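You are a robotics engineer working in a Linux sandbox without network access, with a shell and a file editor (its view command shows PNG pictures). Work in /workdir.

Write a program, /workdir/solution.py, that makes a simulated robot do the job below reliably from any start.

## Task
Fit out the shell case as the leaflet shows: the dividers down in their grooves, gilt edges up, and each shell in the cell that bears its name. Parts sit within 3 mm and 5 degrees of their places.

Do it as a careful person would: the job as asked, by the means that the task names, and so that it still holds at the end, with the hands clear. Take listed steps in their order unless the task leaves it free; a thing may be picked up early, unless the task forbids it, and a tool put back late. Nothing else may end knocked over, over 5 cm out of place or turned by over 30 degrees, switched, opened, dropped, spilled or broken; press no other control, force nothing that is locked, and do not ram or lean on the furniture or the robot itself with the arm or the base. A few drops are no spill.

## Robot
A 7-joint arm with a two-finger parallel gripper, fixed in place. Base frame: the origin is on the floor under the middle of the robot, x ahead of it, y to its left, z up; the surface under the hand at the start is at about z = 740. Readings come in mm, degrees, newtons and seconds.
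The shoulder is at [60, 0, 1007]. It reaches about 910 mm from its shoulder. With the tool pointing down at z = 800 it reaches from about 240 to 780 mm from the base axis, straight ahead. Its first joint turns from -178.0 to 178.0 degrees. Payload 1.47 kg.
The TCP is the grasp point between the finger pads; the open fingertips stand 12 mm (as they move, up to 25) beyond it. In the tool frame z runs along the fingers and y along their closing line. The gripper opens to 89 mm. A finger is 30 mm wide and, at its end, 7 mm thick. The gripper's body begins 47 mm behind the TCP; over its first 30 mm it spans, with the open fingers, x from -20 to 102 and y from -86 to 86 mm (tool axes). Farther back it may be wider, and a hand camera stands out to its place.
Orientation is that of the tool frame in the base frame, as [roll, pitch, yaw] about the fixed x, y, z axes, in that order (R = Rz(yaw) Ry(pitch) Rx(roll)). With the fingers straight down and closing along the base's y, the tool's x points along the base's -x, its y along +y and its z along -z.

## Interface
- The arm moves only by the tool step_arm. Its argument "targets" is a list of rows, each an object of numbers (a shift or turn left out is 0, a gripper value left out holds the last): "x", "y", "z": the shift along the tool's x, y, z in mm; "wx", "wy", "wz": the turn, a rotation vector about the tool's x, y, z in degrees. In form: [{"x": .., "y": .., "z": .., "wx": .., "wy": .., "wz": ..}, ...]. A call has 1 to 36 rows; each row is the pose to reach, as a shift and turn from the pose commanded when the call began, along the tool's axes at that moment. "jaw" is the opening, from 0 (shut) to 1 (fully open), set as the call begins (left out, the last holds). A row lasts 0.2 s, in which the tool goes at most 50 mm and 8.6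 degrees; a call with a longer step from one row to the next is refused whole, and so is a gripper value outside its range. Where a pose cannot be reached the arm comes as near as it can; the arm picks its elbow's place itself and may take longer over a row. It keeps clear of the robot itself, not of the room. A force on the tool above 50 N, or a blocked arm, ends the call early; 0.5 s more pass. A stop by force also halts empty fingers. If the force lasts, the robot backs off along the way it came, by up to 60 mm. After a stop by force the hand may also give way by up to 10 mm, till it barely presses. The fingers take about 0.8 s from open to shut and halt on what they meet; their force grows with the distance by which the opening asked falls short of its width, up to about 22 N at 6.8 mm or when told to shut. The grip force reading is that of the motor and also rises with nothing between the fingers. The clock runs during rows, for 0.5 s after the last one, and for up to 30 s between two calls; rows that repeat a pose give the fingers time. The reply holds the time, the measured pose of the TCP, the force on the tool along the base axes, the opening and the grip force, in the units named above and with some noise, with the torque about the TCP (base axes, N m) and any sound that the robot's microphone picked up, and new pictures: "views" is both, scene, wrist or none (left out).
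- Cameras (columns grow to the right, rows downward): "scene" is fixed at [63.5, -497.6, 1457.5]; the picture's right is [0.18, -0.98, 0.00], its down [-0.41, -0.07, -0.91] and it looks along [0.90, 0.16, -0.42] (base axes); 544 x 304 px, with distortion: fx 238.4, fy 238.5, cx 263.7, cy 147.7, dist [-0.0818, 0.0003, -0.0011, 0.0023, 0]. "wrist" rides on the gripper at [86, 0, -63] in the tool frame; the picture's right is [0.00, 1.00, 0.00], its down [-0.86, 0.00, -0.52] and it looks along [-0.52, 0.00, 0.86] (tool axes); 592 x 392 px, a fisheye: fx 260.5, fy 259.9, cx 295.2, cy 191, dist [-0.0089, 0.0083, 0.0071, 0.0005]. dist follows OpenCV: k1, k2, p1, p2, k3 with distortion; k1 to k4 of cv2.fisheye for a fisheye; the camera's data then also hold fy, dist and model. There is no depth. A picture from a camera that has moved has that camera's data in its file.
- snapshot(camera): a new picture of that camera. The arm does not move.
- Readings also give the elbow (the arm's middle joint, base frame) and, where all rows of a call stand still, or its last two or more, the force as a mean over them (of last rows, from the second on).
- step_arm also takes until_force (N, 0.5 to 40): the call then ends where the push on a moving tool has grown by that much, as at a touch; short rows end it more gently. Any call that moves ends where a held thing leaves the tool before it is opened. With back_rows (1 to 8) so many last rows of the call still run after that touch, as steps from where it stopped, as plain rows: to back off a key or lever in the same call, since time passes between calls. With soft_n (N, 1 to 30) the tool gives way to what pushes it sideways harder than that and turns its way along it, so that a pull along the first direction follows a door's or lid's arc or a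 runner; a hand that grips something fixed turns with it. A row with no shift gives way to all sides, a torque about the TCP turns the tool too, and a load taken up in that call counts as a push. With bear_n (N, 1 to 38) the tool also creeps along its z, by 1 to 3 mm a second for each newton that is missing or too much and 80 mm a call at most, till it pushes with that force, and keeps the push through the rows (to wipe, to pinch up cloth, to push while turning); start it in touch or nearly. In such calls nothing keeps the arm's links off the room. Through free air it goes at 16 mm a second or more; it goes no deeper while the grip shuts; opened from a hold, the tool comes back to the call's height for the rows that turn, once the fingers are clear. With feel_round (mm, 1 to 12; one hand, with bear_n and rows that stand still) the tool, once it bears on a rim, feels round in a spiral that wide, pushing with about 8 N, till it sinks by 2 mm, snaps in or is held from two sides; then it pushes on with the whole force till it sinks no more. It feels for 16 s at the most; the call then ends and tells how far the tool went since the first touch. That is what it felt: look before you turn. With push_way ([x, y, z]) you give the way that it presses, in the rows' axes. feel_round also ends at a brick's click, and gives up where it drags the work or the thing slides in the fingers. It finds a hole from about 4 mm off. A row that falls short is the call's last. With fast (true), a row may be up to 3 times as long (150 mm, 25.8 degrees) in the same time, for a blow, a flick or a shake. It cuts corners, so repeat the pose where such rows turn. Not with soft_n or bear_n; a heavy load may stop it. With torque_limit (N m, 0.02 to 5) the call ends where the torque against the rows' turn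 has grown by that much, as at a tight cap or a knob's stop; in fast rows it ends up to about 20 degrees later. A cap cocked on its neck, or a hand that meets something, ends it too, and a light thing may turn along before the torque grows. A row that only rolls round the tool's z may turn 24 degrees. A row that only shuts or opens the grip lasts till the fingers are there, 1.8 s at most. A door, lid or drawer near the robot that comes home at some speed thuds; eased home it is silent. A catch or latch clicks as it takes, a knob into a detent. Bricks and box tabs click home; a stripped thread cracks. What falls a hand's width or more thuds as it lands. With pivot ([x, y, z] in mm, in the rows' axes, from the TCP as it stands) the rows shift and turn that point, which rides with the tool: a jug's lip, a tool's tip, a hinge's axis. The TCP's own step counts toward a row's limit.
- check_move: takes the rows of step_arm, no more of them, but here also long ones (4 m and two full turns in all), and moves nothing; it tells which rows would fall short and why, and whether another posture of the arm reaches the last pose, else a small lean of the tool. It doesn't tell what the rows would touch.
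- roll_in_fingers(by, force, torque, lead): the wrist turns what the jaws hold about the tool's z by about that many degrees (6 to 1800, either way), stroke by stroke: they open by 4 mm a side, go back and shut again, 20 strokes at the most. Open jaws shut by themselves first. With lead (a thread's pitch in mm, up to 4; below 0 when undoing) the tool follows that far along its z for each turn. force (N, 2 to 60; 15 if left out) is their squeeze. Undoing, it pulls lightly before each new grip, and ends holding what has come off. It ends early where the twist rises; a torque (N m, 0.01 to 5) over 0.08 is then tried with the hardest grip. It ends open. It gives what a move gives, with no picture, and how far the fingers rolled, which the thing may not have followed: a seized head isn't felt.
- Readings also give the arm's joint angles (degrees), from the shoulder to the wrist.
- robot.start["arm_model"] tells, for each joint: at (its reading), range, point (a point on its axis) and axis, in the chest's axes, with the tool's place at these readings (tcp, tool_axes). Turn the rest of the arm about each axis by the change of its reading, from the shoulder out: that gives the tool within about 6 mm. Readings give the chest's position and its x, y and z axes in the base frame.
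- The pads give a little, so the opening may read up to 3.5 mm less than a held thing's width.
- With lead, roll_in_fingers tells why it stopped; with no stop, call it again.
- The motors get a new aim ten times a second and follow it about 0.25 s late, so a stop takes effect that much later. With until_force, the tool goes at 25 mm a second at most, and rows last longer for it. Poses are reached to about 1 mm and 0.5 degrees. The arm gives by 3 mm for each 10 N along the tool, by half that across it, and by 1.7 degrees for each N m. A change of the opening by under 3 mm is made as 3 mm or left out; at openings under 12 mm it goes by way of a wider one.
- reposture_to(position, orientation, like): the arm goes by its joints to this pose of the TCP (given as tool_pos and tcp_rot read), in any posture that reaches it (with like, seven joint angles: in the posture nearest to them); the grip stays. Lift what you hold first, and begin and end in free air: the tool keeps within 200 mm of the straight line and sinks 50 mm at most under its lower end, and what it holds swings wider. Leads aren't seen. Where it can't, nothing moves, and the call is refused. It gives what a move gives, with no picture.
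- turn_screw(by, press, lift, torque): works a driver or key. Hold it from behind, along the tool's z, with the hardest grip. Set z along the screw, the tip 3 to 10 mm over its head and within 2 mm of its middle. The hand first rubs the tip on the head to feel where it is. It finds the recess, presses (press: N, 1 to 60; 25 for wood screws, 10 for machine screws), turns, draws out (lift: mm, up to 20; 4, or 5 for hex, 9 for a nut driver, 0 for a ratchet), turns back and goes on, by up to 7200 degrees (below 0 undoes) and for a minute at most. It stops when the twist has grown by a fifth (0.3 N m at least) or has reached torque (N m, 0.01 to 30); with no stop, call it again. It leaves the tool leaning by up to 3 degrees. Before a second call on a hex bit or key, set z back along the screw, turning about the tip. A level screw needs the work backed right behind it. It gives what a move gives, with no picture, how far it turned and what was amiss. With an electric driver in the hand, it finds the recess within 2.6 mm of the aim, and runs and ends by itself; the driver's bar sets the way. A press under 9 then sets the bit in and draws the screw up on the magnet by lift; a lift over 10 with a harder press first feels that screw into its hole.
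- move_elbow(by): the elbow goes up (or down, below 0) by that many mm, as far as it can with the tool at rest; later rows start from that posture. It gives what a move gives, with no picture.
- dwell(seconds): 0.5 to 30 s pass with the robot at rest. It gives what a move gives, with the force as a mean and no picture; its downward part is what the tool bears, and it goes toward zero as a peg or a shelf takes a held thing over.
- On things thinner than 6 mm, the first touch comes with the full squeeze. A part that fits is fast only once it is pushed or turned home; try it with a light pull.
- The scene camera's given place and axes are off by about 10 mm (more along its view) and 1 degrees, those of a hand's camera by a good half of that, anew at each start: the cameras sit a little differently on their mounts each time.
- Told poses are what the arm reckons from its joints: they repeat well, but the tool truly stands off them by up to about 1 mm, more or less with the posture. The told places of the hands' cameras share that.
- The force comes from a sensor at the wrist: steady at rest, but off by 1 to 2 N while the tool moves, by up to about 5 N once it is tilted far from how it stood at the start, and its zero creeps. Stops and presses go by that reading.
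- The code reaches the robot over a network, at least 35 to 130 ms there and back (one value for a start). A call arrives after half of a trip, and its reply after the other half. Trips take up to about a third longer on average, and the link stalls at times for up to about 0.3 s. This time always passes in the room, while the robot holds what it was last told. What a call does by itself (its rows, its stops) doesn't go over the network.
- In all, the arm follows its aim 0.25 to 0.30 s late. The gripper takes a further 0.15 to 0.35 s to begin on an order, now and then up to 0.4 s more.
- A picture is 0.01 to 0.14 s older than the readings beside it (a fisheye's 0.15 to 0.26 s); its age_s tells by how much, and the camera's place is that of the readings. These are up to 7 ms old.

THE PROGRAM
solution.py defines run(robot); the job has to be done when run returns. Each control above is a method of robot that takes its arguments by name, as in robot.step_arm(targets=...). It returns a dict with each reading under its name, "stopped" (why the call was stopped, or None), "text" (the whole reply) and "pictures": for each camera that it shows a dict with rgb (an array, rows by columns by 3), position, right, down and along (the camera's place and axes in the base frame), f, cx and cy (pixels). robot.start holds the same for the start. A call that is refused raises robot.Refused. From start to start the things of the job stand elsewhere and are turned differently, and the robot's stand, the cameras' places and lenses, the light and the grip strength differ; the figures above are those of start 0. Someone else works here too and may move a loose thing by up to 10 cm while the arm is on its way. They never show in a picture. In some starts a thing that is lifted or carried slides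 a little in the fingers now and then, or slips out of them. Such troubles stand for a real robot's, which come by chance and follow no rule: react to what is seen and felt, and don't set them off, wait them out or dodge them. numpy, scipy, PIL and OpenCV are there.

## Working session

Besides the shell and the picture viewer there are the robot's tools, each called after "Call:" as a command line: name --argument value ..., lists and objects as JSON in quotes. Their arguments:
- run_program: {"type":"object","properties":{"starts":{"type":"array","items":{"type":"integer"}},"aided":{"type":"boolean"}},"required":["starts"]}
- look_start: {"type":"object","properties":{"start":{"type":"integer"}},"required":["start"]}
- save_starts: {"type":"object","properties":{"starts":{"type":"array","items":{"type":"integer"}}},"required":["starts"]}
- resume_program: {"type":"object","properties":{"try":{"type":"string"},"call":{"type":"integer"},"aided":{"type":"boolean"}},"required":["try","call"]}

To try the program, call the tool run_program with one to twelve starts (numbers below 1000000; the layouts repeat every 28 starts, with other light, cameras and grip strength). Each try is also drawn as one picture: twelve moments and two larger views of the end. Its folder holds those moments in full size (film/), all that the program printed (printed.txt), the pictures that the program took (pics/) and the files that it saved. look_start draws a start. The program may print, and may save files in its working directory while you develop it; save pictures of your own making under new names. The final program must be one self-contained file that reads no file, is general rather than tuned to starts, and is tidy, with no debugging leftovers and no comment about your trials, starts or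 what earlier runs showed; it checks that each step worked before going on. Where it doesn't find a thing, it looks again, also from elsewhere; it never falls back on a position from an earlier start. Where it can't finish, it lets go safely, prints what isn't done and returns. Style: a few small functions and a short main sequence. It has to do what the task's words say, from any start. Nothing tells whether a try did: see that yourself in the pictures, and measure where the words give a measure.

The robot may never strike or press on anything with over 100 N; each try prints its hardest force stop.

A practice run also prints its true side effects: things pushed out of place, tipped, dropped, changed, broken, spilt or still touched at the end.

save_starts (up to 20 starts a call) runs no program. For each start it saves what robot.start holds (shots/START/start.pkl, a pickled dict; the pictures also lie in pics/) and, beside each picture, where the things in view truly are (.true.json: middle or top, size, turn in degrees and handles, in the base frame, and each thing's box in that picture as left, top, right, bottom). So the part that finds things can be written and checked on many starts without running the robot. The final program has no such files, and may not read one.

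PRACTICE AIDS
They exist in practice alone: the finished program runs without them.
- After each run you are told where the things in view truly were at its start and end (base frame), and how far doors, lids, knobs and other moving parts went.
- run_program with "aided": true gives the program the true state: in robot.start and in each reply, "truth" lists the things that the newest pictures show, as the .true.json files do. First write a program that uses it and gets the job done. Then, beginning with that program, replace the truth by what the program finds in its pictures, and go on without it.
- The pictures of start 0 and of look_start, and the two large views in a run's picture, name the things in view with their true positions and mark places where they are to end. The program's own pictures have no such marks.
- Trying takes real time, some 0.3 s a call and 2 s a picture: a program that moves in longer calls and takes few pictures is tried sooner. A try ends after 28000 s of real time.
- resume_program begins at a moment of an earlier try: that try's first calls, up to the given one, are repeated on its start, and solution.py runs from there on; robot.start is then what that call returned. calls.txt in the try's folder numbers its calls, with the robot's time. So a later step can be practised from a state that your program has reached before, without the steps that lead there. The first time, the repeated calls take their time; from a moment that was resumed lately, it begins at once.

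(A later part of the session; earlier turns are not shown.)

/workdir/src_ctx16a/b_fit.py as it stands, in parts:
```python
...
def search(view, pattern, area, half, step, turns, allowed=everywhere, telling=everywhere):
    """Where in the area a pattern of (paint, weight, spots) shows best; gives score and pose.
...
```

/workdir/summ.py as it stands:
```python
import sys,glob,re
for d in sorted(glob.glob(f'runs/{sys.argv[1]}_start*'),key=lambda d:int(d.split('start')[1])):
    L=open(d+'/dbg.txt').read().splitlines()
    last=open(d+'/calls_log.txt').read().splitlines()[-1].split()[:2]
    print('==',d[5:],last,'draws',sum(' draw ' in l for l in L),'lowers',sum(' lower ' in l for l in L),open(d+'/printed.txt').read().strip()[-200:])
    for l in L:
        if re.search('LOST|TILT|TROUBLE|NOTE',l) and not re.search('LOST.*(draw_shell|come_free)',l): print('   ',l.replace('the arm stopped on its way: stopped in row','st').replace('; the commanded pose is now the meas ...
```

```bash
cd /workdir && for d in 080_start2 071_start2; do echo $d; grep -v "the force on the tool changed" runs/$d/calls_log.txt | grep -i "stop\|halt\|force" | cut -c1-330 | head -20; done; head -3 runs/071_start2/calls.txt; cat runs/071_start2/printed.txt | head
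```

```text
080_start2
1 1423.1 place_shell>locate_shell>open_to [663.9, 85.3, 867.0, 7.9, 25.2, 0.2] e [0.0, 0.0, 0.1, 0.0] F [0.1, -0.4, 0.3] [0.05, 0.02, 0.04] g 88.7 0.1 j [-43, 33, 53, 114, -54, 28, 37] {'jaw': 1.0}  [('stops so far', '5, the hardest at 71 N')]
2 1423.9 view_shell>look_down>look_from [663.9, 85.3, 867.0, 7.9, 25.2, 0.2] e [0.0, 0.0, 0.1, -0.0] F [-0.1, -0.4, 0.2] [0.05, -0.01, 0.03] g 88.7 0.2 j [-43, 33, 53, 114, -54, 28, 37] {}  [('stops so far', '5, the hardest at 71 N')]
3 1425.7 view_shell>look_down>look_from [476.0, 57.9, 960.7, 8.1, 0.3, 0.0] e [0.1, -0.8, 0.7, 0.1] F [0.1, 0.0, -0.2] [0.0, 0.0, 0.01] g 88.7 0.1 j [-98, 26, 114, 127, -26, 66, 21] {}  [('stops so far', '5, the hardest at 71 N')]
4 1428.7 look_down>look_from>straighten [476.3, 58.0, 960.4, 8.2, 0.1, -0.1] e  F [0.6, 0.1, -0.4] [-0.01, 0.08, 0.01] g 88.7 0.0 j [7, -9, 1, 128, 0, 61, 0] {'position': [476.0, 57.9, 960.7], 'orientation': [-180.0, -0.3, 8.1], 'like': [8.039759874491036, 10.0, 0.0, 120.0, 0.0, 50.0, 0.0]}  [('stops so far', '5, the hardest at 
5 1430.5 look_down>look_from>travel [648.9, 83.1, 851.6, 8.0, 15.0, 0.3] e [0.4, -0.2, 1.6, -0.1] F [0.0, -0.1, 0.2] [0.02, -0.03, 0.02] g 88.7 0.0 j [7, 22, 1, 112, 0, 30, 0] {}  [('stops so far', '5, the hardest at 71 N')]
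6 1431.3 look_down>look_from>travel [648.8, 83.6, 828.1, 8.0, 15.1, 0.3] e [0.3, 0.3, 1.2, -0.1] F [0.5, -0.3, -0.1] [0.04, 0.06, 0.03] g 88.7 0.1 j [7, 25, 1, 113, 0, 27, 0] {}  [('stops so far', '5, the hardest at 71 N')]
7 1432.3 look_down>look_from>look [648.4, 83.4, 827.7, 8.0, 15.1, 0.3] e [-0.2, 0.0, 0.4, -0.0] F [0.5, -0.4, -0.3] [0.05, 0.05, 0.03] g 88.7 0.1 j [7, 25, 1, 113, 0, 27, 0] {}  [('stops so far', '5, the hardest at 71 N')]
8 1433.6 look_down>look_from>travel [648.0, 82.8, 850.4, 8.0, 15.0, 0.3] e [-0.6, -0.6, 0.4, -0.0] F [0.3, 0.0, -0.1] [-0.01, 0.03, 0.01] g 88.7 0.1 j [7, 22, 1, 113, 0, 30, 0] {}  [('stops so far', '5, the hardest at 71 N')]
9 1434.6 look_down>look_from>travel [663.0, 84.8, 906.7, 8.1, 25.1, -0.1] e [-0.8, -0.6, 0.1, 0.0] F [-0.3, -0.4, -0.6] [0.07, -0.08, 0.04] g 88.7 0.0 j [7, 16, 1, 117, -1, 22, 1] {}  [('stops so far', '5, the hardest at 71 N')]
10 1435.6 look_down>look_from>look [664.0, 85.1, 907.2, 8.1, 25.2, -0.1] e [0.5, -0.2, 0.6, 0.0] F [0.1, -0.6, 0.1] [0.08, 0.0, 0.05] g 88.7 0.2 j [7, 16, 1, 117, -1, 22, 1] {}  [('stops so far', '5, the hardest at 71 N')]
11 1436.9 look_down>look_from>travel [559.3, 126.9, 887.4, 14.1, 15.3, 0.1] e [-0.4, 1.1, 0.5, -0.0] F [0.4, 0.3, -0.1] [-0.02, 0.03, 0.02] g 88.7 0.0 j [10, 6, 4, 130, -1, 30, 1] {}  [('stops so far', '5, the hardest at 71 N')]
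12 1437.9 look_down>look_from>look [559.7, 126.1, 887.0, 14.1, 15.2, 0.1] e [0.1, -0.0, -0.0, -0.0] F [0.6, 0.1, -0.2] [-0.01, 0.06, 0.01] g 88.7 0.1 j [10, 6, 4, 130, 0, 30, 0] {}  [('stops so far', '5, the hardest at 71 N')]
13 1439.5 look_down>look_from>travel [565.3, 67.9, 850.0, 7.9, 15.0, 0.1] e [0.3, -0.9, 0.0, 0.1] F [0.1, -0.3, -0.2] [0.04, -0.01, 0.02] g 88.7 0.1 j [6, 9, 1, 132, 0, 24, 0] {}  [('stops so far', '5, the hardest at 71 N')]
14 1440.3 look_down>look_from>travel [565.7, 68.0, 827.4, 7.9, 15.1, -0.0] e [0.7, -0.8, 0.5, 0.1] F [0.4, -0.1, -0.5] [0.02, 0.02, 0.02] g 88.7 0.1 j [7, 12, 1, 133, 0, 20, 0] {}  [('stops so far', '5, the hardest at 71 N')]
15 1441.3 look_down>look_from>look [565.3, 68.0, 827.4, 7.9, 15.1, -0.0] e [0.1, -0.5, 0.4, 0.1] F [0.4, -0.3, -0.5] [0.04, 0.02, 0.03] g 88.7 0.0 j [7, 12, 1, 133, 0, 20, 0] {}  [('stops so far', '5, the hardest at 71 N')]
16 1444.1 ease_out>draw_shell>open_to [565.4, 68.0, 827.3, 7.9, 15.1, -0.0] e [0.2, -0.5, 0.3, 0.1] F [0.5, -0.3, -0.7] [0.03, 0.03, 0.03] g 36.4 0.1 j [7, 12, 1, 133, 0, 20, 0] {'jaw': 0.4128540726887022}  [('stops so far', '5, the hardest at 71 N')]
17 1447.5 ease_out>draw_shell>travel [633.1, 76.1, 813.6, -89.3, 0.1, 0.0] e [-0.3, -0.1, -0.4, -0.3] F [0.4, -0.4, -0.5] [0.04, 0.02, 0.01] g 36.4 0.0 j [20, 32, -15, 101, 10, 49, 90] {}  [('stops so far', '5, the hardest at 71 N')]
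18 1448.3 ease_out>draw_shell>travel [633.4, 76.5, 800.7, -89.2, 0.1, 0.2] e [-0.0, 0.3, -0.3, -0.2] F [0.5, -0.4, 0.1] [0.06, 0.06, 0.01] g 36.4 0.2 j [20, 33, -15, 101, 11, 47, 90] {}  [('stops so far', '5, the hardest at 71 N')]
20 1454.7 place_shell>ease_out>draw_shell [637.3, 73.6, 779.3, -57.2, -0.0, -0.1] e [-0.4, 0.4, -0.3, -0.2] F [-1.4, 0.3, 2.4] [-0.01, 0.09, 0.01] g 37.2 0.9 j [14, 35, -8, 100, 6, 45, 60] {'bear_n': 3}  [('stops so far', '5, the hardest at 71 N')]
21 1455.5 ease_out>draw_shell>come_free [637.2, 73.5, 779.3, -57.2, 0.1, 0.1] e [0.3, 0.2, 0.0, 0.0] F [0.3, 1.6, 2.1] [0.0, 0.01, 0.01] g 37.2 0.8 j [14, 35, -8, 101, 6, 44, 60] {}  [('stops so far', '5, the hardest at 71 N')]
071_start2
58 88.9 attempt>fit_divider>grip_divider [547.2, 546.3, 779.6, 18.0, 15.0, -0.0] e [0.7, -0.0, 0.6, -0.1] F [-0.6, 0.0, -0.5] [0.02, -0.1, 0.0] g 28.1 0.1 j [45, 57, 8, 66, -20, 46, 44] {'until_force': 5}  
68 105.7 seat_divider>grip_anew>feel_down [629.2, 115.1, 811.8, 10.4, 14.9, 0.0] e [0.6, -1.5, -0.0, 0.1] F [-0.8, -0.3, -0.3] [0.04, -0.1, 0.01] g 6.0 27.7 j [4, 25, 8, 117, -8, 24, 7] {'until_force': 3.0}  
71 109.5 seat_divider>grip_anew>take_deeper [629.2, 115.2, 806.7, 10.5, 15.1, -0.3] e [0.6, -1.4, -0.1, 0.2] F [-0.4, 0.0, -0.2] [0.01, -0.07, 0.0] g 12.1 0.0 j [4, 26, 7, 117, -8, 23, 7] {'until_force': 4}  
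96 144.4 fit_divider>seat_divider>lower_divider [630.8, 108.4, 788.9, 9.9, 15.0, 0.1] e [0.4, -0.8, 0.1, -0.3] F [-0.5, -0.1, -0.4] [0.02, -0.07, 0.02] g 6.0 27.3 j [4, 28, 7, 117, -8, 21, 7] {'until_force': 2.2}  
97 147.2 fit_divider>seat_divider>lower_divider [631.2, 108.4, 778.6, 9.9, 15.1, 0.1] e [0.8, -0.8, 0.6, -0.3] F [0.0, -0.1, 0.2] [0.05, -0.08, 0.02] g 6.0 27.2 j [4, 29, 6, 117, -8, 19, 7] {'until_force': 2.2}  
107 160.2 fit_divider>pressed_home>feel_down [630.4, 108.1, 806.7, 10.3, 14.9, -0.0] e [0.2, -0.3, 0.1, 0.1] F [-0.3, -0.3, -0.2] [0.04, -0.04, 0.01] g 0.0 23.3 j [4, 26, 7, 117, -8, 23, 6] {'until_force': 8}  
108 162.2 fit_divider>pressed_home>feel_down [631.0, 108.5, 800.8, 10.3, 15.1, 0.0] e [0.8, 0.1, 4.2, 0.1] F [-1.0, -0.2, 5.9] [0.05, 0.04, 0.02] g 0.0 22.0 j [4, 26, 7, 117, -8, 22, 6] {'until_force': 8}  
126 189.7 attempt>fit_divider>grip_divider [561.5, 500.4, 778.5, 18.0, 15.0, -0.0] e [0.0, -0.4, -0.5, -0.1] F [-0.9, -0.1, 0.0] [0.02, -0.13, 0.0] g 28.1 0.1 j [41, 51, 8, 76, -20, 40, 41] {'until_force': 5}  
134 205.6 fit_divider>seat_divider>lower_divider [618.6, 176.1, 793.8, 10.0, 15.1, -0.1] e [0.2, -0.2, -0.2, -0.2] F [-0.2, -0.1, -0.4] [0.03, -0.04, 0.02] g 6.0 27.3 j [10, 28, 8, 116, -14, 22, 19] {'until_force': 2.2}  
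136 210.7 fit_divider>seat_divider>lower_divider [618.5, 176.0, 781.3, 10.0, 14.9, -0.1] e [0.1, -0.3, 3.3, -0.2] F [-1.0, 0.1, 4.2] [0.0, -0.06, -0.04] g 6.0 27.5 j [10, 30, 7, 115, -14, 21, 19] {'until_force': 7}  
146 224.2 fit_divider>pressed_home>feel_down [618.2, 176.3, 806.3, 10.3, 14.7, 0.1] e [-0.0, -0.2, -0.3, 0.1] F [-0.5, 0.1, -0.1] [-0.01, -0.07, 0.01] g 0.0 23.2 j [9, 27, 9, 115, -13, 24, 17] {'until_force': 8}  
147 226.2 fit_divider>pressed_home>feel_down [618.7, 176.6, 800.8, 10.3, 14.8, 0.1] e [0.5, 0.1, 4.2, 0.1] F [-2.0, 0.1, 5.6] [-0.02, 0.04, 0.0] g 0.0 22.3 j [9, 27, 8, 115, -13, 24, 18] {'until_force': 8}  
167 251.5 attempt>fit_divider>grip_divider [571.8, 453.4, 779.8, 18.1, 25.0, 0.1] e [-0.1, -0.3, -0.2, 0.1] F [-0.4, 0.1, -0.8] [0.0, -0.11, -0.01] g 28.1 0.0 j [42, 43, 0, 95, -28, 21, 49] {'until_force': 5}  
177 269.4 fit_divider>seat_divider>lower_divider [585.5, 129.8, 794.4, 100.2, 24.8, 0.1] e [0.2, -0.6, -0.6, -0.0] F [-0.3, 0.2, -1.0] [0.01, -0.04, -0.01] g 6.0 27.6 j [-44, 47, 56, 110, -18, 45, -84] {'until_force': 2.2}  
190 294.8 fit_divider>pressed_home>feel_down [585.5, 130.3, 807.1, 100.4, 25.0, -0.2] e [-0.2, -0.2, -0.5, 0.2] F [-0.4, 0.4, -0.9] [0.01, -0.05, -0.01] g 0.0 22.9 j [-8, 28, 15, 110, 25, 47, -112] {'until_force': 8}  
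191 296.8 fit_divider>pressed_home>feel_down [586.8, 130.3, 802.0, 100.4, 24.9, -0.4] e [1.1, -0.2, 4.4, 0.2] F [-2.2, -0.7, 6.1] [0.03, 0.02, -0.02] g 0.0 21.9 j [-8, 29, 15, 110, 25, 46, -113] {'until_force': 8}  
211 323.6 attempt>fit_divider>grip_divider [586.7, 408.4, 779.6, 18.1, 25.0, 0.0] e [-0.2, 0.4, -0.4, 0.1] F [-0.7, -0.1, -0.6] [0.03, -0.13, 0.01] g 28.1 0.0 j [45, 40, -7, 102, -16, 16, 37] {'until_force': 5}  
223 340.8 seat_divider>grip_anew>feel_down [656.5, 143.3, 812.8, 100.5, 25.1, 0.1] e [0.0, -0.2, 0.0, 0.2] F [-0.1, 0.0, -1.4] [0.08, -0.01, 0.0] g 6.0 27.3 j [-27, 49, 43, 90, -7, 53, -91] {'until_force': 3.0}  
226 344.9 seat_divider>grip_anew>take_deeper [657.1, 143.7, 808.1, 100.5, 24.8, -0.0] e [0.6, 0.2, 0.3, 0.2] F [-0.4, 0.4, -1.2] [0.02, -0.05, 0.0] g 12.1 0.0 j [-27, 49, 43, 90, -8, 53, -90] {'until_force': 4}  
233 356.2 fit_divider>seat_divider>lower_divider [665.2, 144.1, 794.6, 100.1, 24.9, 0.1] e [0.0, -0.2, -0.4, -0.0] F [-0.1, 0.3, -1.3] [0.05, -0.07, 0.02] g 6.0 27.0 j [-25, 51, 41, 87, -8, 52, -90] {'until_force': 2.2}  
1 0.8 s step_arm
2 5.4 s step_arm
3 6.2 s step_arm
```

```bash
cd /workdir && grep -c "stops so far" runs/071_start2/calls_log.txt; grep -l "stops so far" runs/0[5-7]*/calls_log.txt; ./build.sh src/x_main.py && rm -rf src_ctx16a && cp -r src src_ctx16a
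```

```text
0
runs/061_start7/calls_log.txt
```

Call:
run_program --starts '[356,367,368,369,370,371,372,373,374,375,376,377]'

```text
start 356: the program ran to its end; ended at 982 s after 645 calls; force stops 0; side effects: none; picture: runs/082_start356/film.png
truly, at the start (base frame, mm): shell case middle [575.0, 300.0, 757.0], turned -97.0 degrees; long divider middle [526.0, 664.0, 760.0], turned -19.0 degrees; long divider middle [510.0, 619.0, 760.0], turned -19.0 degrees; short divider middle [494.0, 573.0, 760.0], turned -19.0 degrees; short divider middle [479.0, 528.0, 760.0], turned -19.0 degrees; small scallop shell middle [494.0, -23.0, 747.0], turned -94.0 degrees; small whelk shell middle [623.0, 90.0, 753.0], turned 152.0 degrees; small cockle shell middle [392.0, 23.0, 750.0], turned 46.0 degrees; small cowrie shell middle [360.0, -69.0, 750.0], turned -147.0 degrees; small red starfish middle [472.0, -111.0, 747.0], turned -134.0 degrees; small moon snail shell middle [771.0, 7.0, 750.0], turned -154.0 degrees; small turret shell middle [483.0, 96.0, 749.0], turned 43.0 degrees; small urchin shell middle [744.0, 183.0, 751.0], turned -162.0 degrees; small olive shell middle [788.0, -108.0, 750.0], turned 21.0 degrees
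truly, at the end (base frame, mm): shell case middle [574.0, 301.0, 757.0], turned -97.0 degrees; long divider middle [609.0, 296.0, 760.0], turned 83.0 degrees; long divider middle [540.0, 305.0, 760.0], turned 83.0 degrees; short divider middle [569.0, 260.0, 760.0], turned -7.0 degrees; short divider middle [579.0, 341.0, 760.0], turned -7.0 degrees; small scallop shell middle [650.0, 372.0, 753.0], turned -96.0 degrees; small whelk shell middle [640.0, 293.0, 759.0], turned -98.0 degrees; small cockle shell middle [629.0, 212.0, 756.0], turned -98.0 degrees; small cowrie shell middle [582.0, 381.0, 756.0], turned -97.0 degrees; small red starfish middle [571.0, 302.0, 753.0], turned -97.0 degrees; small moon snail shell middle [561.0, 220.0, 756.0], turned -98.0 degrees; small turret shell middle [512.0, 391.0, 755.0], turned -97.0 degrees; small urchin shell middle [502.0, 309.0, 757.0], turned -98.0 degrees; small olive shell middle [491.0, 230.0, 756.0], turned -98.0 degrees; shell case leaflet middle [900.0, 282.0, 873.0], turned -94.0 degrees; divider block middle [505.0, 594.0, 747.0], turned -19.0 degrees
The case is fitted out.

start 367: the program ran to its end; ended at 1261 s after 790 calls; force stops 0; side effects: none; picture: runs/082_start367/film.png
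truly, at the start (base frame, mm): shell case middle [388.0, 73.0, 757.0], turned 94.0 degrees; long divider middle [676.0, 465.0, 760.0], turned -6.0 degrees; long divider middle [671.0, 418.0, 760.0], turned -6.0 degrees; short divider middle [666.0, 370.0, 760.0], turned -6.0 degrees; short divider middle [661.0, 322.0, 760.0], turned -6.0 degrees; small scallop shell middle [584.0, -152.0, 747.0], turned -13.0 degrees; small whelk shell middle [731.0, -47.0, 753.0], turned -115.0 degrees; small cockle shell middle [650.0, -41.0, 750.0], turned 86.0 degrees; small cowrie shell middle [366.0, -133.0, 750.0], turned -11.0 degrees; small red starfish middle [677.0, 69.0, 747.0], turned 119.0 degrees; small moon snail shell middle [448.0, -138.0, 750.0], turned -94.0 degrees; small turret shell middle [678.0, -151.0, 749.0], turned 151.0 degrees; small urchin shell middle [574.0, 78.0, 751.0], turned -41.0 degrees; small olive shell middle [597.0, -271.0, 750.0], turned 42.0 degrees
truly, at the end (base frame, mm): shell case middle [389.0, 73.0, 757.0], turned 94.0 degrees; long divider middle [354.0, 71.0, 760.0], turned 94.0 degrees; long divider middle [423.0, 76.0, 760.0], turned 94.0 degrees; short divider middle [386.0, 114.0, 760.0], turned 4.0 degrees; short divider middle [392.0, 32.0, 760.0], turned 4.0 degrees; small scallop shell middle [329.0, -13.0, 753.0], turned 96.0 degrees; small whelk shell middle [323.0, 69.0, 759.0], turned 94.0 degrees; small cockle shell middle [318.0, 150.0, 756.0], turned 93.0 degrees; small cowrie shell middle [397.0, -7.0, 756.0], turned 96.0 degrees; small red starfish middle [392.0, 72.0, 753.0], turned 94.0 degrees; small moon snail shell middle [388.0, 155.0, 756.0], turned 94.0 degrees; small turret shell middle [468.0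, -2.0, 755.0], turned 93.0 degrees; small urchin shell middle [462.0, 79.0, 757.0], turned 94.0 degrees; small olive shell middle [456.0, 159.0, 756.0], turned 94.0 degrees
The case is fitted out.

start 368: the program ran to its end; ended at 1033 s after 656 calls; force stops 0; side effects: none; picture: runs/082_start368/film.png
truly, at the start (base frame, mm): shell case middle [596.0, 304.0, 757.0], turned -92.0 degrees; long divider middle [602.0, 646.0, 760.0], turned -32.0 degrees; long divider middle [577.0, 605.0, 760.0], turned -32.0 degrees; short divider middle [552.0, 564.0, 760.0], turned -32.0 degrees; short divider middle [527.0, 523.0, 760.0], turned -32.0 degrees; small scallop shell middle [349.0, -36.0, 747.0], turned 134.0 degrees; small whelk shell middle [540.0, 136.0, 753.0], turned 171.0 degrees; small cockle shell middle [761.0, 15.0, 750.0], turned -138.0 degrees; small cowrie shell middle [364.0, 79.0, 750.0], turned -135.0 degrees; small red starfish middle [718.0, 116.0, 747.0], turned -45.0 degrees; small moon snail shell middle [496.0, 72.0, 750.0], turned -105.0 degrees; small turret shell middle [679.0, -57.0, 749.0], turned 173.0 degrees; small urchin shell middle [580.0, 65.0, 751.0], turned 79.0 degrees; small olive shell middle [428.0, 213.0, 750.0], turned 91.0 degrees
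truly, at the end (base frame, mm): shell case middle [595.0, 303.0, 757.0], turned -92.0 degrees; long divider middle [629.0, 303.0, 760.0], turned 88.0 degrees; long divider middle [560.0, 305.0, 760.0], turned 88.0 degrees; short divider middle [594.0, 263.0, 760.0], turned -2.0 degrees; short divider middle [596.0, 344.0, 760.0], turned -2.0 degrees; small scallop shell middle [663.0, 381.0, 753.0], turned -92.0 degrees; small whelk shell middle [661.0, 300.0, 759.0], turned -90.0 degrees; small cockle shell middle [657.0, 221.0, 756.0], turned -91.0 degrees; small cowrie shell middle [595.0, 384.0, 756.0], turned -92.0 degrees; small red starfish middle [591.0, 304.0, 753.0], turned -91.0 degrees; small moon snail shell middle [589.0, 223.0, 756.0], turned -91.0 degrees; small turret shell middle [524.0, 388.0, 755.0], turned -92.0 degrees; small urchin shell middle [521.0, 306.0, 757.0], turned -92.0 degrees; small olive shell middle [520.0, 225.0, 756.0], turned -91.0 degrees; divider block middle [571.0, 579.0, 747.0], turned -31.0 degrees; shell case leaflet middle [892.0, 308.0, 873.0], turned -91.0 degrees
The case is fitted out.

start 369: the program ran to its end; ended at 1117 s after 719 calls; force stops 0; side effects: none; picture: runs/082_start369/film.png
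truly, at the start (base frame, mm): shell case middle [495.0, 272.0, 757.0], turned -180.0 degrees; long divider middle [440.0, 593.0, 760.0], turned -3.0 degrees; long divider middle [437.0, 545.0, 760.0], turned -3.0 degrees; short divider middle [435.0, 498.0, 760.0], turned -3.0 degrees; short divider middle [432.0, 450.0, 760.0], turned -3.0 degrees; small scallop shell middle [470.0, -87.0, 747.0], turned -52.0 degrees; small whelk shell middle [678.0, 197.0, 753.0], turned -118.0 degrees; small cockle shell middle [643.0, 48.0, 750.0], turned 84.0 degrees; small cowrie shell middle [383.0, 10.0, 750.0], turned -73.0 degrees; small red starfish middle [750.0, -18.0, 747.0], turned 170.0 degrees; small moon snail shell middle [555.0, 23.0, 750.0], turned 80.0 degrees; small turret shell middle [703.0, 98.0, 749.0], turned 86.0 degrees; small urchin shell middle [566.0, -166.0, 751.0], turned 41.0 degrees; small olive shell middle [441.0, 87.0, 750.0], turned -111.0 degrees
truly, at the end (base frame, mm): shell case middle [494.0, 272.0, 757.0], turned -180.0 degrees; long divider middle [495.0, 238.0, 760.0], turned -180.0 degrees; long divider middle [495.0, 307.0, 760.0], turned 0.0 degrees; short divider middle [454.0, 272.0, 760.0], turned 90.0 degrees; short divider middle [535.0, 273.0, 760.0], turned 90.0 degrees; small scallop shell middle [575.0, 207.0, 753.0], turned 180.0 degrees; small whelk shell middle [495.0, 205.0, 759.0], turned -179.0 degrees; small cockle shell middle [414.0, 206.0, 756.0], turned 180.0 degrees; small cowrie shell middle [576.0, 276.0, 756.0], turned -178.0 degrees; small red starfish middle [496.0, 277.0, 753.0], turned 178.0 degrees; small moon snail shell middle [414.0, 277.0, 756.0], turned -178.0 degrees; small turret shell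 middle [576.0, 346.0, 755.0], turned -180.0 degrees; small urchin shell middle [494.0, 345.0, 757.0], turned -180.0 degrees; small olive shell middle [413.0, 345.0, 756.0], turned -180.0 degrees; divider block middle [436.0, 521.0, 747.0], turned -3.0 degrees; shell case leaflet middle [888.0, 267.0, 873.0], turned -90.0 degrees
The case is fitted out.

start 370: the program ran to its end; ended at 1035 s after 648 calls; force stops 0; side effects: none; picture: runs/082_start370/film.png
truly, at the start (base frame, mm): shell case middle [597.0, 209.0, 757.0], turned -89.0 degrees; long divider middle [503.0, 546.0, 760.0], turned 8.0 degrees; long divider middle [510.0, 498.0, 760.0], turned 8.0 degrees; short divider middle [516.0, 451.0, 760.0], turned 8.0 degrees; short divider middle [523.0, 403.0, 760.0], turned 8.0 degrees; small scallop shell middle [746.0, -13.0, 747.0], turned 5.0 degrees; small whelk shell middle [493.0, -15.0, 753.0], turned -108.0 degrees; small cockle shell middle [642.0, 0.0, 750.0], turned 114.0 degrees; small cowrie shell middle [547.0, -190.0, 750.0], turned -142.0 degrees; small red starfish middle [769.0, 229.0, 747.0], turned 125.0 degrees; small moon snail shell middle [590.0, -109.0, 750.0], turned -139.0 degrees; small turret shell middle [566.0, -18.0, 749.0], turned 78.0 degrees; small urchin shell middle [413.0, -128.0, 751.0], turned 166.0 degrees; small olive shell middle [670.0, -238.0, 750.0], turned -139.0 degrees; divider block middle [513.0, 474.0, 747.0], turned 8.0 degrees
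truly, at the end (base frame, mm): shell case middle [596.0, 209.0, 757.0], turned -89.0 degrees; long divider middle [631.0, 210.0, 760.0], turned 91.0 degrees; long divider middle [561.0, 208.0, 760.0], turned 91.0 degrees; short divider middle [597.0, 169.0, 760.0], turned 1.0 degrees; short divider middle [596.0, 249.0, 760.0], turned -179.0 degrees; small scallop shell middle [659.0, 290.0, 753.0], turned -88.0 degrees; small whelk shell middle [662.0, 210.0, 759.0], turned -88.0 degrees; small cockle shell middle [663.0, 129.0, 756.0], turned -89.0 degrees; small cowrie shell middle [591.0, 290.0, 756.0], turned -90.0 degrees; small red starfish middle [592.0, 209.0, 753.0], turned -88.0 degrees; small moon snail shell middle [594.0, 128.0, 756.0], turned -90.0 degrees; small turret shell middle [522.0, 290.0, 755.0], turned -89.0 degrees; small urchin shell middle [523.0, 208.0, 757.0], turned -89.0 degrees; small olive shell middle [525.0, 124.0, 756.0], turned -89.0 degrees; divider block middle [513.0, 474.0, 747.0], turned 8.0 degrees; shell case leaflet middle [933.0, 129.0, 873.0], turned -90.0 degrees
The case is fitted out.

start 371: the program ran to its end; ended at 1045 s after 659 calls; force stops 0; side effects: none; picture: runs/082_start371/film.png
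truly, at the start (base frame, mm): shell case middle [605.0, 0.0, 757.0], turned -90.0 degrees; long divider middle [553.0, 331.0, 760.0], turned 8.0 degrees; long divider middle [560.0, 283.0, 760.0], turned 8.0 degrees; short divider middle [567.0, 236.0, 760.0], turned 8.0 degrees; short divider middle [574.0, 188.0, 760.0], turned 8.0 degrees; small scallop shell middle [830.0, -319.0, 747.0], turned -6.0 degrees; small whelk shell middle [630.0, -299.0, 753.0], turned 5.0 degrees; small cockle shell middle [795.0, -186.0, 750.0], turned 119.0 degrees; small cowrie shell middle [399.0, -282.0, 750.0], turned -137.0 degrees; small red starfish middle [679.0, -204.0, 747.0], turned 78.0 degrees; small moon snail shell middle [759.0, -388.0, 750.0], turned -11.0 degrees; small turret shell middle [425.0, -83.0, 749.0], turned -41.0 degrees; small urchin shell middle [562.0, -360.0, 751.0], turned -156.0 degrees; small olive shell middle [772.0, -87.0, 750.0], turned -34.0 degrees
truly, at the end (base frame, mm): shell case middle [604.0, 0.0, 757.0], turned -90.0 degrees; long divider middle [638.0, 0.0, 760.0], turned -90.0 degrees; long divider middle [570.0, 0.0, 760.0], turned -90.0 degrees; short divider middle [604.0, -41.0, 760.0], turned 0.0 degrees; short divider middle [605.0, 41.0, 760.0], turned 0.0 degrees; small scallop shell middle [670.0, 82.0, 753.0], turned -88.0 degrees; small whelk shell middle [670.0, 0.0, 759.0], turned -89.0 degrees; small cockle shell middle [669.0, -81.0, 756.0], turned -90.0 degrees; small cowrie shell middle [601.0, 80.0, 756.0], turned -90.0 degrees; small red starfish middle [602.0, 0.0, 753.0], turned -89.0 degrees; small moon snail shell middle [601.0, -82.0, 756.0], turned -90.0 degrees; small turret shell middle [531.0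, 81.0, 755.0], turned -90.0 degrees; small urchin shell middle [532.0, 0.0, 757.0], turned -91.0 degrees; small olive shell middle [531.0, -82.0, 756.0], turned -90.0 degrees; shell case leaflet middle [955.0, -54.0, 873.0], turned -91.0 degrees; divider block middle [563.0, 259.0, 747.0], turned 8.0 degrees
The case is fitted out.

start 372: the program ran to its end; ended at 1453 s after 935 calls; force stops 0; side effects: none; picture: runs/082_start372/film.png
truly, at the start (base frame, mm): shell case middle [430.0, 340.0, 757.0], turned -90.0 degrees; long divider middle [460.0, 663.0, 760.0], turned -4.0 degrees; long divider middle [457.0, 615.0, 760.0], turned -4.0 degrees; short divider middle [453.0, 567.0, 760.0], turned -4.0 degrees; short divider middle [449.0, 519.0, 760.0], turned -4.0 degrees; small scallop shell middle [458.0, 95.0, 747.0], turned -31.0 degrees; small whelk shell middle [760.0, 66.0, 753.0], turned -169.0 degrees; small cockle shell middle [436.0, -62.0, 750.0], turned 135.0 degrees; small cowrie shell middle [364.0, 51.0, 750.0], turned -122.0 degrees; small red starfish middle [634.0, -53.0, 747.0], turned -98.0 degrees; small moon snail shell middle [627.0, 50.0, 750.0], turned 130.0 degrees; small turret shell middle [604.0, 319.0, 749.0], turned -3.0 degrees; small urchin shell middle [670.0, 128.0, 751.0], turned 171.0 degrees; small olive shell middle [661.0, 229.0, 750.0], turned -146.0 degrees
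truly, at the end (base frame, mm): shell case middle [432.0, 359.0, 757.0], turned -91.0 degrees; long divider middle [466.0, 359.0, 760.0], turned 89.0 degrees; long divider middle [398.0, 360.0, 760.0], turned 89.0 degrees; short divider middle [431.0, 319.0, 760.0], turned -1.0 degrees; short divider middle [433.0, 400.0, 760.0], turned -1.0 degrees; small scallop shell middle [498.0, 441.0, 753.0], turned -89.0 degrees; small whelk shell middle [498.0, 358.0, 759.0], turned -91.0 degrees; small cockle shell middle [495.0, 278.0, 756.0], turned -91.0 degrees; small cowrie shell middle [429.0, 440.0, 756.0], turned -93.0 degrees; small red starfish middle [429.0, 360.0, 753.0], turned -91.0 degrees; small moon snail shell middle [427.0, 279.0, 756.0], turned -88.0 degrees; small turret shell middle [359.0, 442.0, 755.0], turned -91.0 degrees; small urchin shell middle [359.0, 360.0, 757.0], turned -91.0 degrees; small olive shell middle [358.0, 279.0, 756.0], turned -90.0 degrees; divider block middle [455.0, 591.0, 747.0], turned -4.0 degrees
The case is fitted out.

start 373: the program ran to its end; ended at 1114 s after 684 calls; force stops 0; side effects: none; picture: runs/082_start373/film.png
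truly, at the start (base frame, mm): shell case middle [541.0, 297.0, 757.0], turned -97.0 degrees; long divider middle [505.0, 659.0, 760.0], turned 4.0 degrees; long divider middle [508.0, 611.0, 760.0], turned 4.0 degrees; short divider middle [512.0, 563.0, 760.0], turned 4.0 degrees; short divider middle [515.0, 515.0, 760.0], turned 4.0 degrees; small scallop shell middle [728.0, 305.0, 747.0], turned -166.0 degrees; small whelk shell middle [326.0, -125.0, 753.0], turned 5.0 degrees; small cockle shell middle [536.0, -38.0, 750.0], turned 157.0 degrees; small cowrie shell middle [721.0, -121.0, 750.0], turned 121.0 degrees; small red starfish middle [455.0, 8.0, 747.0], turned -106.0 degrees; small moon snail shell middle [727.0, 145.0, 750.0], turned 61.0 degrees; small turret shell middle [713.0, 41.0, 749.0], turned 101.0 degrees; small urchin shell middle [553.0, 105.0, 751.0], turned 61.0 degrees; small olive shell middle [622.0, -92.0, 750.0], turned 26.0 degrees
truly, at the end (base frame, mm): shell case middle [541.0, 297.0, 757.0], turned -97.0 degrees; long divider middle [576.0, 293.0, 760.0], turned 83.0 degrees; long divider middle [507.0, 301.0, 760.0], turned 83.0 degrees; short divider middle [536.0, 257.0, 760.0], turned -7.0 degrees; short divider middle [546.0, 337.0, 760.0], turned -7.0 degrees; small scallop shell middle [616.0, 370.0, 753.0], turned -95.0 degrees; small whelk shell middle [606.0, 288.0, 759.0], turned -97.0 degrees; small cockle shell middle [596.0, 208.0, 756.0], turned -98.0 degrees; small cowrie shell middle [547.0, 378.0, 756.0], turned -96.0 degrees; small red starfish middle [539.0, 297.0, 753.0], turned -97.0 degrees; small moon snail shell middle [526.0, 217.0, 756.0], turned -97.0 degrees; small turret shell middle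 [478.0, 387.0, 755.0], turned -97.0 degrees; small urchin shell middle [468.0, 305.0, 757.0], turned -97.0 degrees; small olive shell middle [458.0, 224.0, 756.0], turned -97.0 degrees; shell case leaflet middle [909.0, 312.0, 873.0], turned -89.0 degrees; divider block middle [510.0, 587.0, 747.0], turned 4.0 degrees
The case is fitted out.

start 374: the program ran to its end; ended at 929 s after 579 calls; force stops 0; side effects: none; picture: runs/082_start374/film.png
truly, at the start (base frame, mm): shell case middle [555.0, 250.0, 757.0], turned -90.0 degrees; long divider middle [474.0, 612.0, 760.0], turned -6.0 degrees; long divider middle [469.0, 565.0, 760.0], turned -6.0 degrees; short divider middle [464.0, 517.0, 760.0], turned -6.0 degrees; short divider middle [458.0, 469.0, 760.0], turned -6.0 degrees; small scallop shell middle [624.0, -9.0, 747.0], turned -47.0 degrees; small whelk shell middle [505.0, 68.0, 753.0], turned -92.0 degrees; small cockle shell middle [422.0, -198.0, 750.0], turned -83.0 degrees; small cowrie shell middle [432.0, -58.0, 750.0], turned 138.0 degrees; small red starfish middle [733.0, 108.0, 747.0], turned 36.0 degrees; small moon snail shell middle [744.0, -14.0, 750.0], turned 153.0 degrees; small turret shell middle [583.0, -188.0, 749.0], turned 42.0 degrees; small urchin shell middle [306.0, 148.0, 751.0], turned 96.0 degrees; small olive shell middle [492.0, -155.0, 750.0], turned -11.0 degrees
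truly, at the end (base frame, mm): shell case middle [554.0, 250.0, 757.0], turned -90.0 degrees; long divider middle [588.0, 250.0, 760.0], turned 90.0 degrees; long divider middle [520.0, 250.0, 760.0], turned 90.0 degrees; short divider middle [554.0, 210.0, 760.0], turned 0.0 degrees; short divider middle [554.0, 291.0, 760.0], turned 0.0 degrees; small scallop shell middle [620.0, 331.0, 753.0], turned -88.0 degrees; small whelk shell middle [620.0, 249.0, 759.0], turned -89.0 degrees; small cockle shell middle [618.0, 169.0, 756.0], turned -91.0 degrees; small cowrie shell middle [550.0, 330.0, 756.0], turned -89.0 degrees; small red starfish middle [550.0, 250.0, 753.0], turned -89.0 degrees; small moon snail shell middle [550.0, 169.0, 756.0], turned -88.0 degrees; small turret shell middle [481.0, 332.0, 755.0], turned -90.0 degrees; small urchin shell middle [481.0, 250.0, 757.0], turned -90.0 degrees; small olive shell middle [481.0, 168.0, 756.0], turned -90.0 degrees; divider block middle [466.0, 541.0, 747.0], turned -6.0 degrees
The case is fitted out.

start 375: the program ran to its end; ended at 887 s after 608 calls; force stops 0; side effects: none; picture: runs/082_start375/film.png
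truly, at the start (base frame, mm): shell case middle [552.0, 139.0, 757.0], turned -89.0 degrees; long divider middle [538.0, 483.0, 760.0], turned -12.0 degrees; long divider middle [528.0, 436.0, 760.0], turned -12.0 degrees; short divider middle [519.0, 389.0, 760.0], turned -12.0 degrees; short divider middle [509.0, 342.0, 760.0], turned -12.0 degrees; small scallop shell middle [403.0, -186.0, 747.0], turned -81.0 degrees; small whelk shell middle [744.0, 248.0, 753.0], turned -128.0 degrees; small cockle shell middle [724.0, 37.0, 750.0], turned -146.0 degrees; small cowrie shell middle [517.0, -72.0, 750.0], turned 28.0 degrees; small red starfish middle [623.0, -137.0, 747.0], turned -140.0 degrees; small moon snail shell middle [593.0, -254.0, 750.0], turned 92.0 degrees; small turret shell middle [739.0, -38.0, 749.0], turned 13.0 degrees; small urchin shell middle [744.0, -134.0, 751.0], turned 132.0 degrees; small olive shell middle [375.0, 177.0, 750.0], turned 15.0 degrees; divider block middle [523.0, 413.0, 747.0], turned -12.0 degrees
truly, at the end (base frame, mm): shell case middle [551.0, 139.0, 757.0], turned -89.0 degrees; long divider middle [585.0, 140.0, 760.0], turned 91.0 degrees; long divider middle [516.0, 138.0, 760.0], turned 91.0 degrees; short divider middle [552.0, 98.0, 760.0], turned 1.0 degrees; short divider middle [550.0, 179.0, 760.0], turned 1.0 degrees; small scallop shell middle [615.0, 222.0, 753.0], turned -87.0 degrees; small whelk shell middle [617.0, 140.0, 759.0], turned -87.0 degrees; small cockle shell middle [618.0, 60.0, 756.0], turned -89.0 degrees; small cowrie shell middle [544.0, 220.0, 756.0], turned -88.0 degrees; small red starfish middle [548.0, 140.0, 753.0], turned -87.0 degrees; small moon snail shell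 middle [547.0, 58.0, 756.0], turned -87.0 degrees; small turret shell middle [476.0, 219.0, 755.0], turned -89.0 degrees; small urchin shell middle [478.0, 137.0, 757.0], turned -88.0 degrees; small olive shell middle [479.0, 57.0, 756.0], turned -89.0 degrees; shell case leaflet middle [896.0, 168.0, 873.0], turned -88.0 degrees; divider block middle [523.0, 413.0, 747.0], turned -12.0 degrees
The case is fitted out.

start 376: the program ran to its end; ended at 1094 s after 673 calls; force stops 0; side effects: none; picture: runs/082_start376/film.png
truly, at the start (base frame, mm): shell case middle [516.0, 120.0, 757.0], turned -101.0 degrees; long divider middle [509.0, 491.0, 760.0], turned -19.0 degrees; long divider middle [494.0, 445.0, 760.0], turned -19.0 degrees; short divider middle [478.0, 400.0, 760.0], turned -19.0 degrees; short divider middle [463.0, 355.0, 760.0], turned -19.0 degrees; small scallop shell middle [689.0, -206.0, 747.0], turned 5.0 degrees; small whelk shell middle [685.0, -118.0, 753.0], turned 67.0 degrees; small cockle shell middle [729.0, 197.0, 750.0], turned -122.0 degrees; small cowrie shell middle [512.0, -206.0, 750.0], turned -150.0 degrees; small red starfish middle [270.0, -81.0, 747.0], turned -163.0 degrees; small moon snail shell middle [715.0, 27.0, 750.0], turned 154.0 degrees; small turret shell middle [366.0, -239.0, 749.0], turned -156.0 degrees; small urchin shell middle [484.0, -117.0, 751.0], turned 105.0 degrees; small olive shell middle [591.0, -120.0, 750.0], turned -97.0 degrees
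truly, at the end (base frame, mm): shell case middle [514.0, 120.0, 757.0], turned -101.0 degrees; long divider middle [548.0, 113.0, 760.0], turned 79.0 degrees; long divider middle [480.0, 127.0, 760.0], turned 79.0 degrees; short divider middle [507.0, 81.0, 760.0], turned -11.0 degrees; short divider middle [522.0, 160.0, 760.0], turned 169.0 degrees; small scallop shell middle [593.0, 186.0, 753.0], turned -98.0 degrees; small whelk shell middle [579.0, 107.0, 759.0], turned -101.0 degrees; small cockle shell middle [563.0, 28.0, 756.0], turned -101.0 degrees; small cowrie shell middle [526.0, 200.0, 756.0], turned -101.0 degrees; small red starfish middle [512.0, 121.0, 753.0], turned -101.0 degrees; small moon snail shell middle [494.0, 41.0, 756.0], turned -102.0 degrees; small turret shell middle [459.0, 215.0, 755.0], turned -101.0 degrees; small urchin shell middle [443.0, 135.0, 757.0], turned -102.0 degrees; small olive shell middle [427.0, 54.0, 756.0], turned -102.0 degrees; divider block middle [486.0, 423.0, 747.0], turned -19.0 degrees; shell case leaflet middle [905.0, 167.0, 873.0], turned -93.0 degrees
The case is fitted out.

start 377: the program ran to its end; ended at 1761 s after 1093 calls; force stops 0; side effects: none; picture: runs/082_start377/film.png
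truly, at the start (base frame, mm): shell case middle [463.0, 261.0, 757.0], turned 180.0 degrees; long divider middle [483.0, 593.0, 760.0], turned 26.0 degrees; long divider middle [504.0, 550.0, 760.0], turned 26.0 degrees; short divider middle [525.0, 507.0, 760.0], turned 26.0 degrees; short divider middle [547.0, 464.0, 760.0], turned 26.0 degrees; small scallop shell middle [730.0, -56.0, 747.0], turned -25.0 degrees; small whelk shell middle [702.0, 372.0, 753.0], turned -48.0 degrees; small cockle shell middle [647.0, -150.0, 750.0], turned 111.0 degrees; small cowrie shell middle [395.0, 54.0, 750.0], turned 9.0 degrees; small red starfish middle [614.0, 47.0, 747.0], turned -92.0 degrees; small moon snail shell middle [735.0, 91.0, 750.0], turned 23.0 degrees; small turret shell middle [515.0, -78.0, 749.0], turned -161.0 degrees; small urchin shell middle [502.0, -152.0, 751.0], turned 68.0 degrees; small olive shell middle [529.0, 31.0, 750.0], turned -123.0 degrees; divider block middle [515.0, 528.0, 747.0], turned 26.0 degrees
truly, at the end (base frame, mm): shell case middle [462.0, 262.0, 757.0], turned 179.0 degrees; long divider middle [461.0, 228.0, 760.0], turned 179.0 degrees; long divider middle [462.0, 297.0, 760.0], turned -1.0 degrees; short divider middle [422.0, 262.0, 760.0], turned 89.0 degrees; short divider middle [502.0, 261.0, 760.0], turned 89.0 degrees; small scallop shell middle [541.0, 196.0, 753.0], turned 178.0 degrees; small whelk shell middle [462.0, 195.0, 759.0], turned -179.0 degrees; small cockle shell middle [379.0, 198.0, 756.0], turned 179.0 degrees; small cowrie shell middle [543.0, 264.0, 756.0], turned -179.0 degrees; small red starfish middle [461.0, 264.0, 753.0], turned 180.0 degrees; small moon snail shell middle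 [381.0, 266.0, 756.0], turned 179.0 degrees; small turret shell middle [542.0, 335.0, 755.0], turned 180.0 degrees; small urchin shell middle [462.0, 334.0, 757.0], turned 179.0 degrees; small olive shell middle [381.0, 335.0, 756.0], turned 180.0 degrees; divider block middle [515.0, 528.0, 747.0], turned 26.0 degrees
The case is fitted out.
```

```bash
cd /workdir && python summ.py 082; for s in 377 372; do grep -v " see \| cover \| back \|held\|pressed\|lower\|OFF\|took\|laid" runs/082_start$s/dbg.txt | grep -v "LIE .* upright" | cut -c1-130 | head -40; done
```

```text
== 082_start356 ['645', '982.1'] draws 2 lowers 6 The case is fitted out.
== 082_start367 ['790', '1261.4'] draws 9 lowers 13 The case is fitted out.
    554 LOST 920.8 place_shell>lay_in_cell>travel [434.7 -68.9 810.5 -39.9   0.1  -0.1] gap 42.8
    554 TROUBLE st 9: the held thing left the tool
== 082_start368 ['656', '1032.7'] draws 2 lowers 13 The case is fitted out.
== 082_start369 ['719', '1116.7'] draws 5 lowers 6 The case is fitted out.
== 082_start370 ['648', '1034.8'] draws 5 lowers 6 The case is fitted out.
== 082_start371 ['659', '1044.8'] draws 2 lowers 4 The case is fitted out.
== 082_start372 ['935', '1453.1'] draws 14 lowers 6 The case is fitted out.
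== 082_start373 ['684', '1114.1'] draws 3 lowers 8 The case is fitted out.
== 082_start374 ['579', '928.8'] draws 3 lowers 4 The case is fitted out.
== 082_start375 ['608', '887.3'] draws 2 lowers 16 The case is fitted out.
== 082_start376 ['673', '1093.9'] draws 7 lowers 5 The case is fitted out.
== 082_start377 ['1093', '1760.8'] draws 11 lowers 4 The case is fitted out.
    301 LOST 508.3 place_shell>lay_in_cell>travel [504.3 205.3 812.8  34.8   0.2  -0.1] gap 29.9
    301 TROUBLE st 14: the held thing left the tool
    628 LOST 1065.7 place_shell>lay_in_cell>travel [561.2 169.5 810.8 -75.3  -0.    0. ] gap 43.1
    628 TROUBLE st 19: the held thing left the tool
151   anew [ 0.1  0.2 -0.1  0.2  0.  -0.2] 5.9
234 ROUND
301 LOST 508.3 place_shell>lay_in_cell>travel [504.3 205.3 812.8  34.8   0.2  -0.1] gap 29.9
318   rake moon snail 0 [ 16.3 -10.1] room 1.3 h 3.4 way 16.8
325   rake moon snail 1 [  0.  -10.1] room 1.5 h 2.5 way 10.6
337   rake moon snail 0 [10.1 -8.1] room 7.6 h 1.6 way 10.6
344   rake moon snail 1 [ 0.  -8.1] room 3.6 h 3.2 way 8.6
362   snatch moon snail tips 1 short 0.1 gap 40 least 4 got 39.2 True [-0.2 -1.1  0.2]
485   draw turn 90 gap 41.7 49.7 h 5.0 [-0.2 -0.2  0.4] 41.6 0
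496   draw turn 90 gap 41.7 49.7 h 5.2 [ 0.2 -0.4  0.2] 42.0 0
507   draw turn 90 gap 40.7 49.7 h 5.2 [0.1 0.  0.2] 40.7 0
546   draw turn 0 gap 24.4 30.4 h 10.1 [-0.1 -0.1  0. ] 25.3 0
628 LOST 1065.7 place_shell>lay_in_cell>travel [561.2 169.5 810.8 -75.3  -0.    0. ] gap 43.1
643   spot scallop 0.7 [529.  95.]
666   ease [ 4.8 -3.4] -50 0
671   rake scallop 1 [ 0.  -5.4] room 1.2 h 2.7 way 5.9
678   ease [ 4.1 -2.8] -50 1
682   draw turn 126 gap 40.9 52.9 h 14.9 [-0.3  0.5  0.5] 40.7 0
683   unload 1.7 0.3
684   unload 1.5 0.7
691   ease [-1.8 -3.4] -19 2
701   entered 5.7
702   opened 51.9 0.1 [-1.2 -0.5 -0.2]
704   snatch scallop tips 0 short 0.5 gap 52 least 5 got 51.3 True [-0.5 -1.4  1. ]
760   ease [-1.6  3.7] 55 3
764   draw turn -126 gap 35.5 52.5 h 15.4 [0.2 0.  0.7] 35.2 0
765   unload 0.8 0.1
772   ease [0.1 2.1] 27 4
776   draw turn -126 gap 40.5 52.5 h 15.9 [-0.1  0.  -0.2] 40.5 0
777   unload 1.1 0.3
778   unload 0.9 0.3
779   unload -0.9 0.5
786   ease [ 1.2 -1.1] 0 5
796   entered 4.2
797   opened 51.9 0.1 [-0.5 -1.5  0.1]
799   snatch scallop tips 0 short -0.1 gap 52 least 5 got 44.9 True [-0.2 -1.3 -0.1]
849   stand [ 0.4  0.5 -1.5  0.  -0.  -0.1] 54.8
851   wall [-1.7 -0.3 -0.2] [-0.7 -2.   0.1]
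891   draw turn 72 gap 40.7 53.7 h 8.5 [ 0.3 -0.2  0.1] 40.5 0
902   draw turn 126 gap 38.9 52.9 h 7.7 [ 0.5 -0.2  0.2] 38.5 0
159   anew [-0.5 -0.3 12.4 -0.1 -0.3 -0. ] 6.0
245 ROUND
304   draw turn 0 gap 28.4 30.4 h 6.6 [ 0.   0.2 -0.2] 29.2 1
317   draw turn 0 gap 24.4 30.4 h 10.9 [ 0.1 -0.2  0.1] 24.8 0
328   draw turn 0 gap 23.4 30.4 h 11.7 [-0.3 -0.4  1. ] 23.6 0
339   draw turn 180 gap 23.4 30.4 h 11.8 [ 0.  -0.1 -0.1] 24.0 0
350   draw turn 180 gap 20.4 30.4 h 15.0 [-0.4 -0.1  0.3] 20.4 0
351   unload 0.9 0.5
362   draw turn -180 gap 25.4 30.4 h 9.6 [ 0.1  0.2 -0.1] 25.9 0
374   draw turn 0 gap 29.4 30.4 h 6.1 [-0.1 -0.1 -0.1] 29.5 1
388   draw turn 0 gap 30.4 30.4 h 4.5 [-0.3 -0.1  0. ] 31.2 1
408   snatch cowrie tips 1 short 0.2 gap 44 least 2 got 42.4 True [-0.3  0.4 -0.2]
445   draw turn 0 gap 24.4 30.4 h 10.3 [-0.2  0.2  0.4] 25.6 0
446 LOST 765.9 attempt>place_shell>draw_shell [431.4 441.2 783.1 -90.7   0.1   0.1] gap 24.8
446   unload 0.9 0.9
447   unload -0.8 0.3
667 ROUND
683   draw turn 0 gap 24.4 30.4 h 10.6 [-0.5 -0.1  0. ] 24.8 0
694   draw turn 0 gap 24.4 30.4 h 10.4 [ 0.1  0.  -0.2] 25.2 0
724   draw turn 54 gap 34.7 49.7 h 7.6 [-0.6 -0.3  0.5] 34.4 0
757   draw turn 90 gap 42.6 39.6 h -1.3 [-0.2 -0.2  0.5] 42.0 1
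789 ROUND
805   draw turn 0 gap 23.4 30.4 h 11.5 [0.3 0.2 0. ] 24.0 0
875 ROUND
```

```bash
cd /workdir && grep "OFF cowrie\|draw turn \(0\|180\|-180\) gap ... 30\|gap .... 30.4\|took cowrie" runs/082_start372/dbg.txt | cut -c1-100; echo; cat runs/0{59,76,82}_*/dbg.txt | python -c "
import sys,re,collections
last=None;c=collections.Counter()
for l in sys.stdin:
    m=re.search(r'OFF ([a-z ]+) \[',l)
    if m: last=m.group(1)
    if ' draw turn' in l: c[last]+=1
print(c)"
```

```text
286   took cowrie pitch 0 w 30.4 open 40.6 gap 31.9 ground -0.0 [0.0, 0.3, 2.0]
299 OFF cowrie [0.3 2.7] -6.5
304   draw turn 0 gap 28.4 30.4 h 6.6 [ 0.   0.2 -0.2] 29.2 1
313 OFF cowrie [0.3 3.5] -0.4
317   draw turn 0 gap 24.4 30.4 h 10.9 [ 0.1 -0.2  0.1] 24.8 0
324 OFF cowrie [ 2.7 -0.3] -0.3
328   draw turn 0 gap 23.4 30.4 h 11.7 [-0.3 -0.4  1. ] 23.6 0
335 OFF cowrie [ 2.7 -0.3] 0.6
339   draw turn 180 gap 23.4 30.4 h 11.8 [ 0.  -0.1 -0.1] 24.0 0
346 OFF cowrie [-0.2 -1.1] -4.9
350   draw turn 180 gap 20.4 30.4 h 15.0 [-0.4 -0.1  0.3] 20.4 0
358 OFF cowrie [-0.   1.2] -6.4
362   draw turn -180 gap 25.4 30.4 h 9.6 [ 0.1  0.2 -0.1] 25.9 0
369 OFF cowrie [0.4 3.3] -6.0
374   draw turn 0 gap 29.4 30.4 h 6.1 [-0.1 -0.1 -0.1] 29.5 1
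383 OFF cowrie [2.  4.4] -7.0
388   draw turn 0 gap 30.4 30.4 h 4.5 [-0.3 -0.1  0. ] 31.2 1
397 OFF cowrie [0.1 3.6] 0.2
428   took cowrie pitch 0 w 30.4 open 40.6 gap 31.9 ground -0.3 [0.5, 0.4, 1.5]
441 OFF cowrie [0.4 2.9] 0.2
445   draw turn 0 gap 24.4 30.4 h 10.3 [-0.2  0.2  0.4] 25.6 0
456 OFF cowrie [0.1 1.7] -0.4
679 OFF cowrie [-0.4  2.1] 0.0
683   draw turn 0 gap 24.4 30.4 h 10.6 [-0.5 -0.1  0. ] 24.8 0
690 OFF cowrie [-2.1  1.3] 2.0
694   draw turn 0 gap 24.4 30.4 h 10.4 [ 0.1  0.  -0.2] 25.2 0
701 OFF cowrie [ 2.  -0.4] 0.2
801 OFF cowrie [ 2.1 -0.4] -0.0
805   draw turn 0 gap 23.4 30.4 h 11.5 [0.3 0.2 0. ] 24.0 0
812 OFF cowrie [-0.1  0.4] -2.0
887 OFF cowrie [-0.   0.4] -2.3

Counter({'cowrie': 67, 'scallop': 37, 'starfish': 30, 'whelk': 15, 'moon snail': 6, 'olive': 3, 'turret': 2})
```

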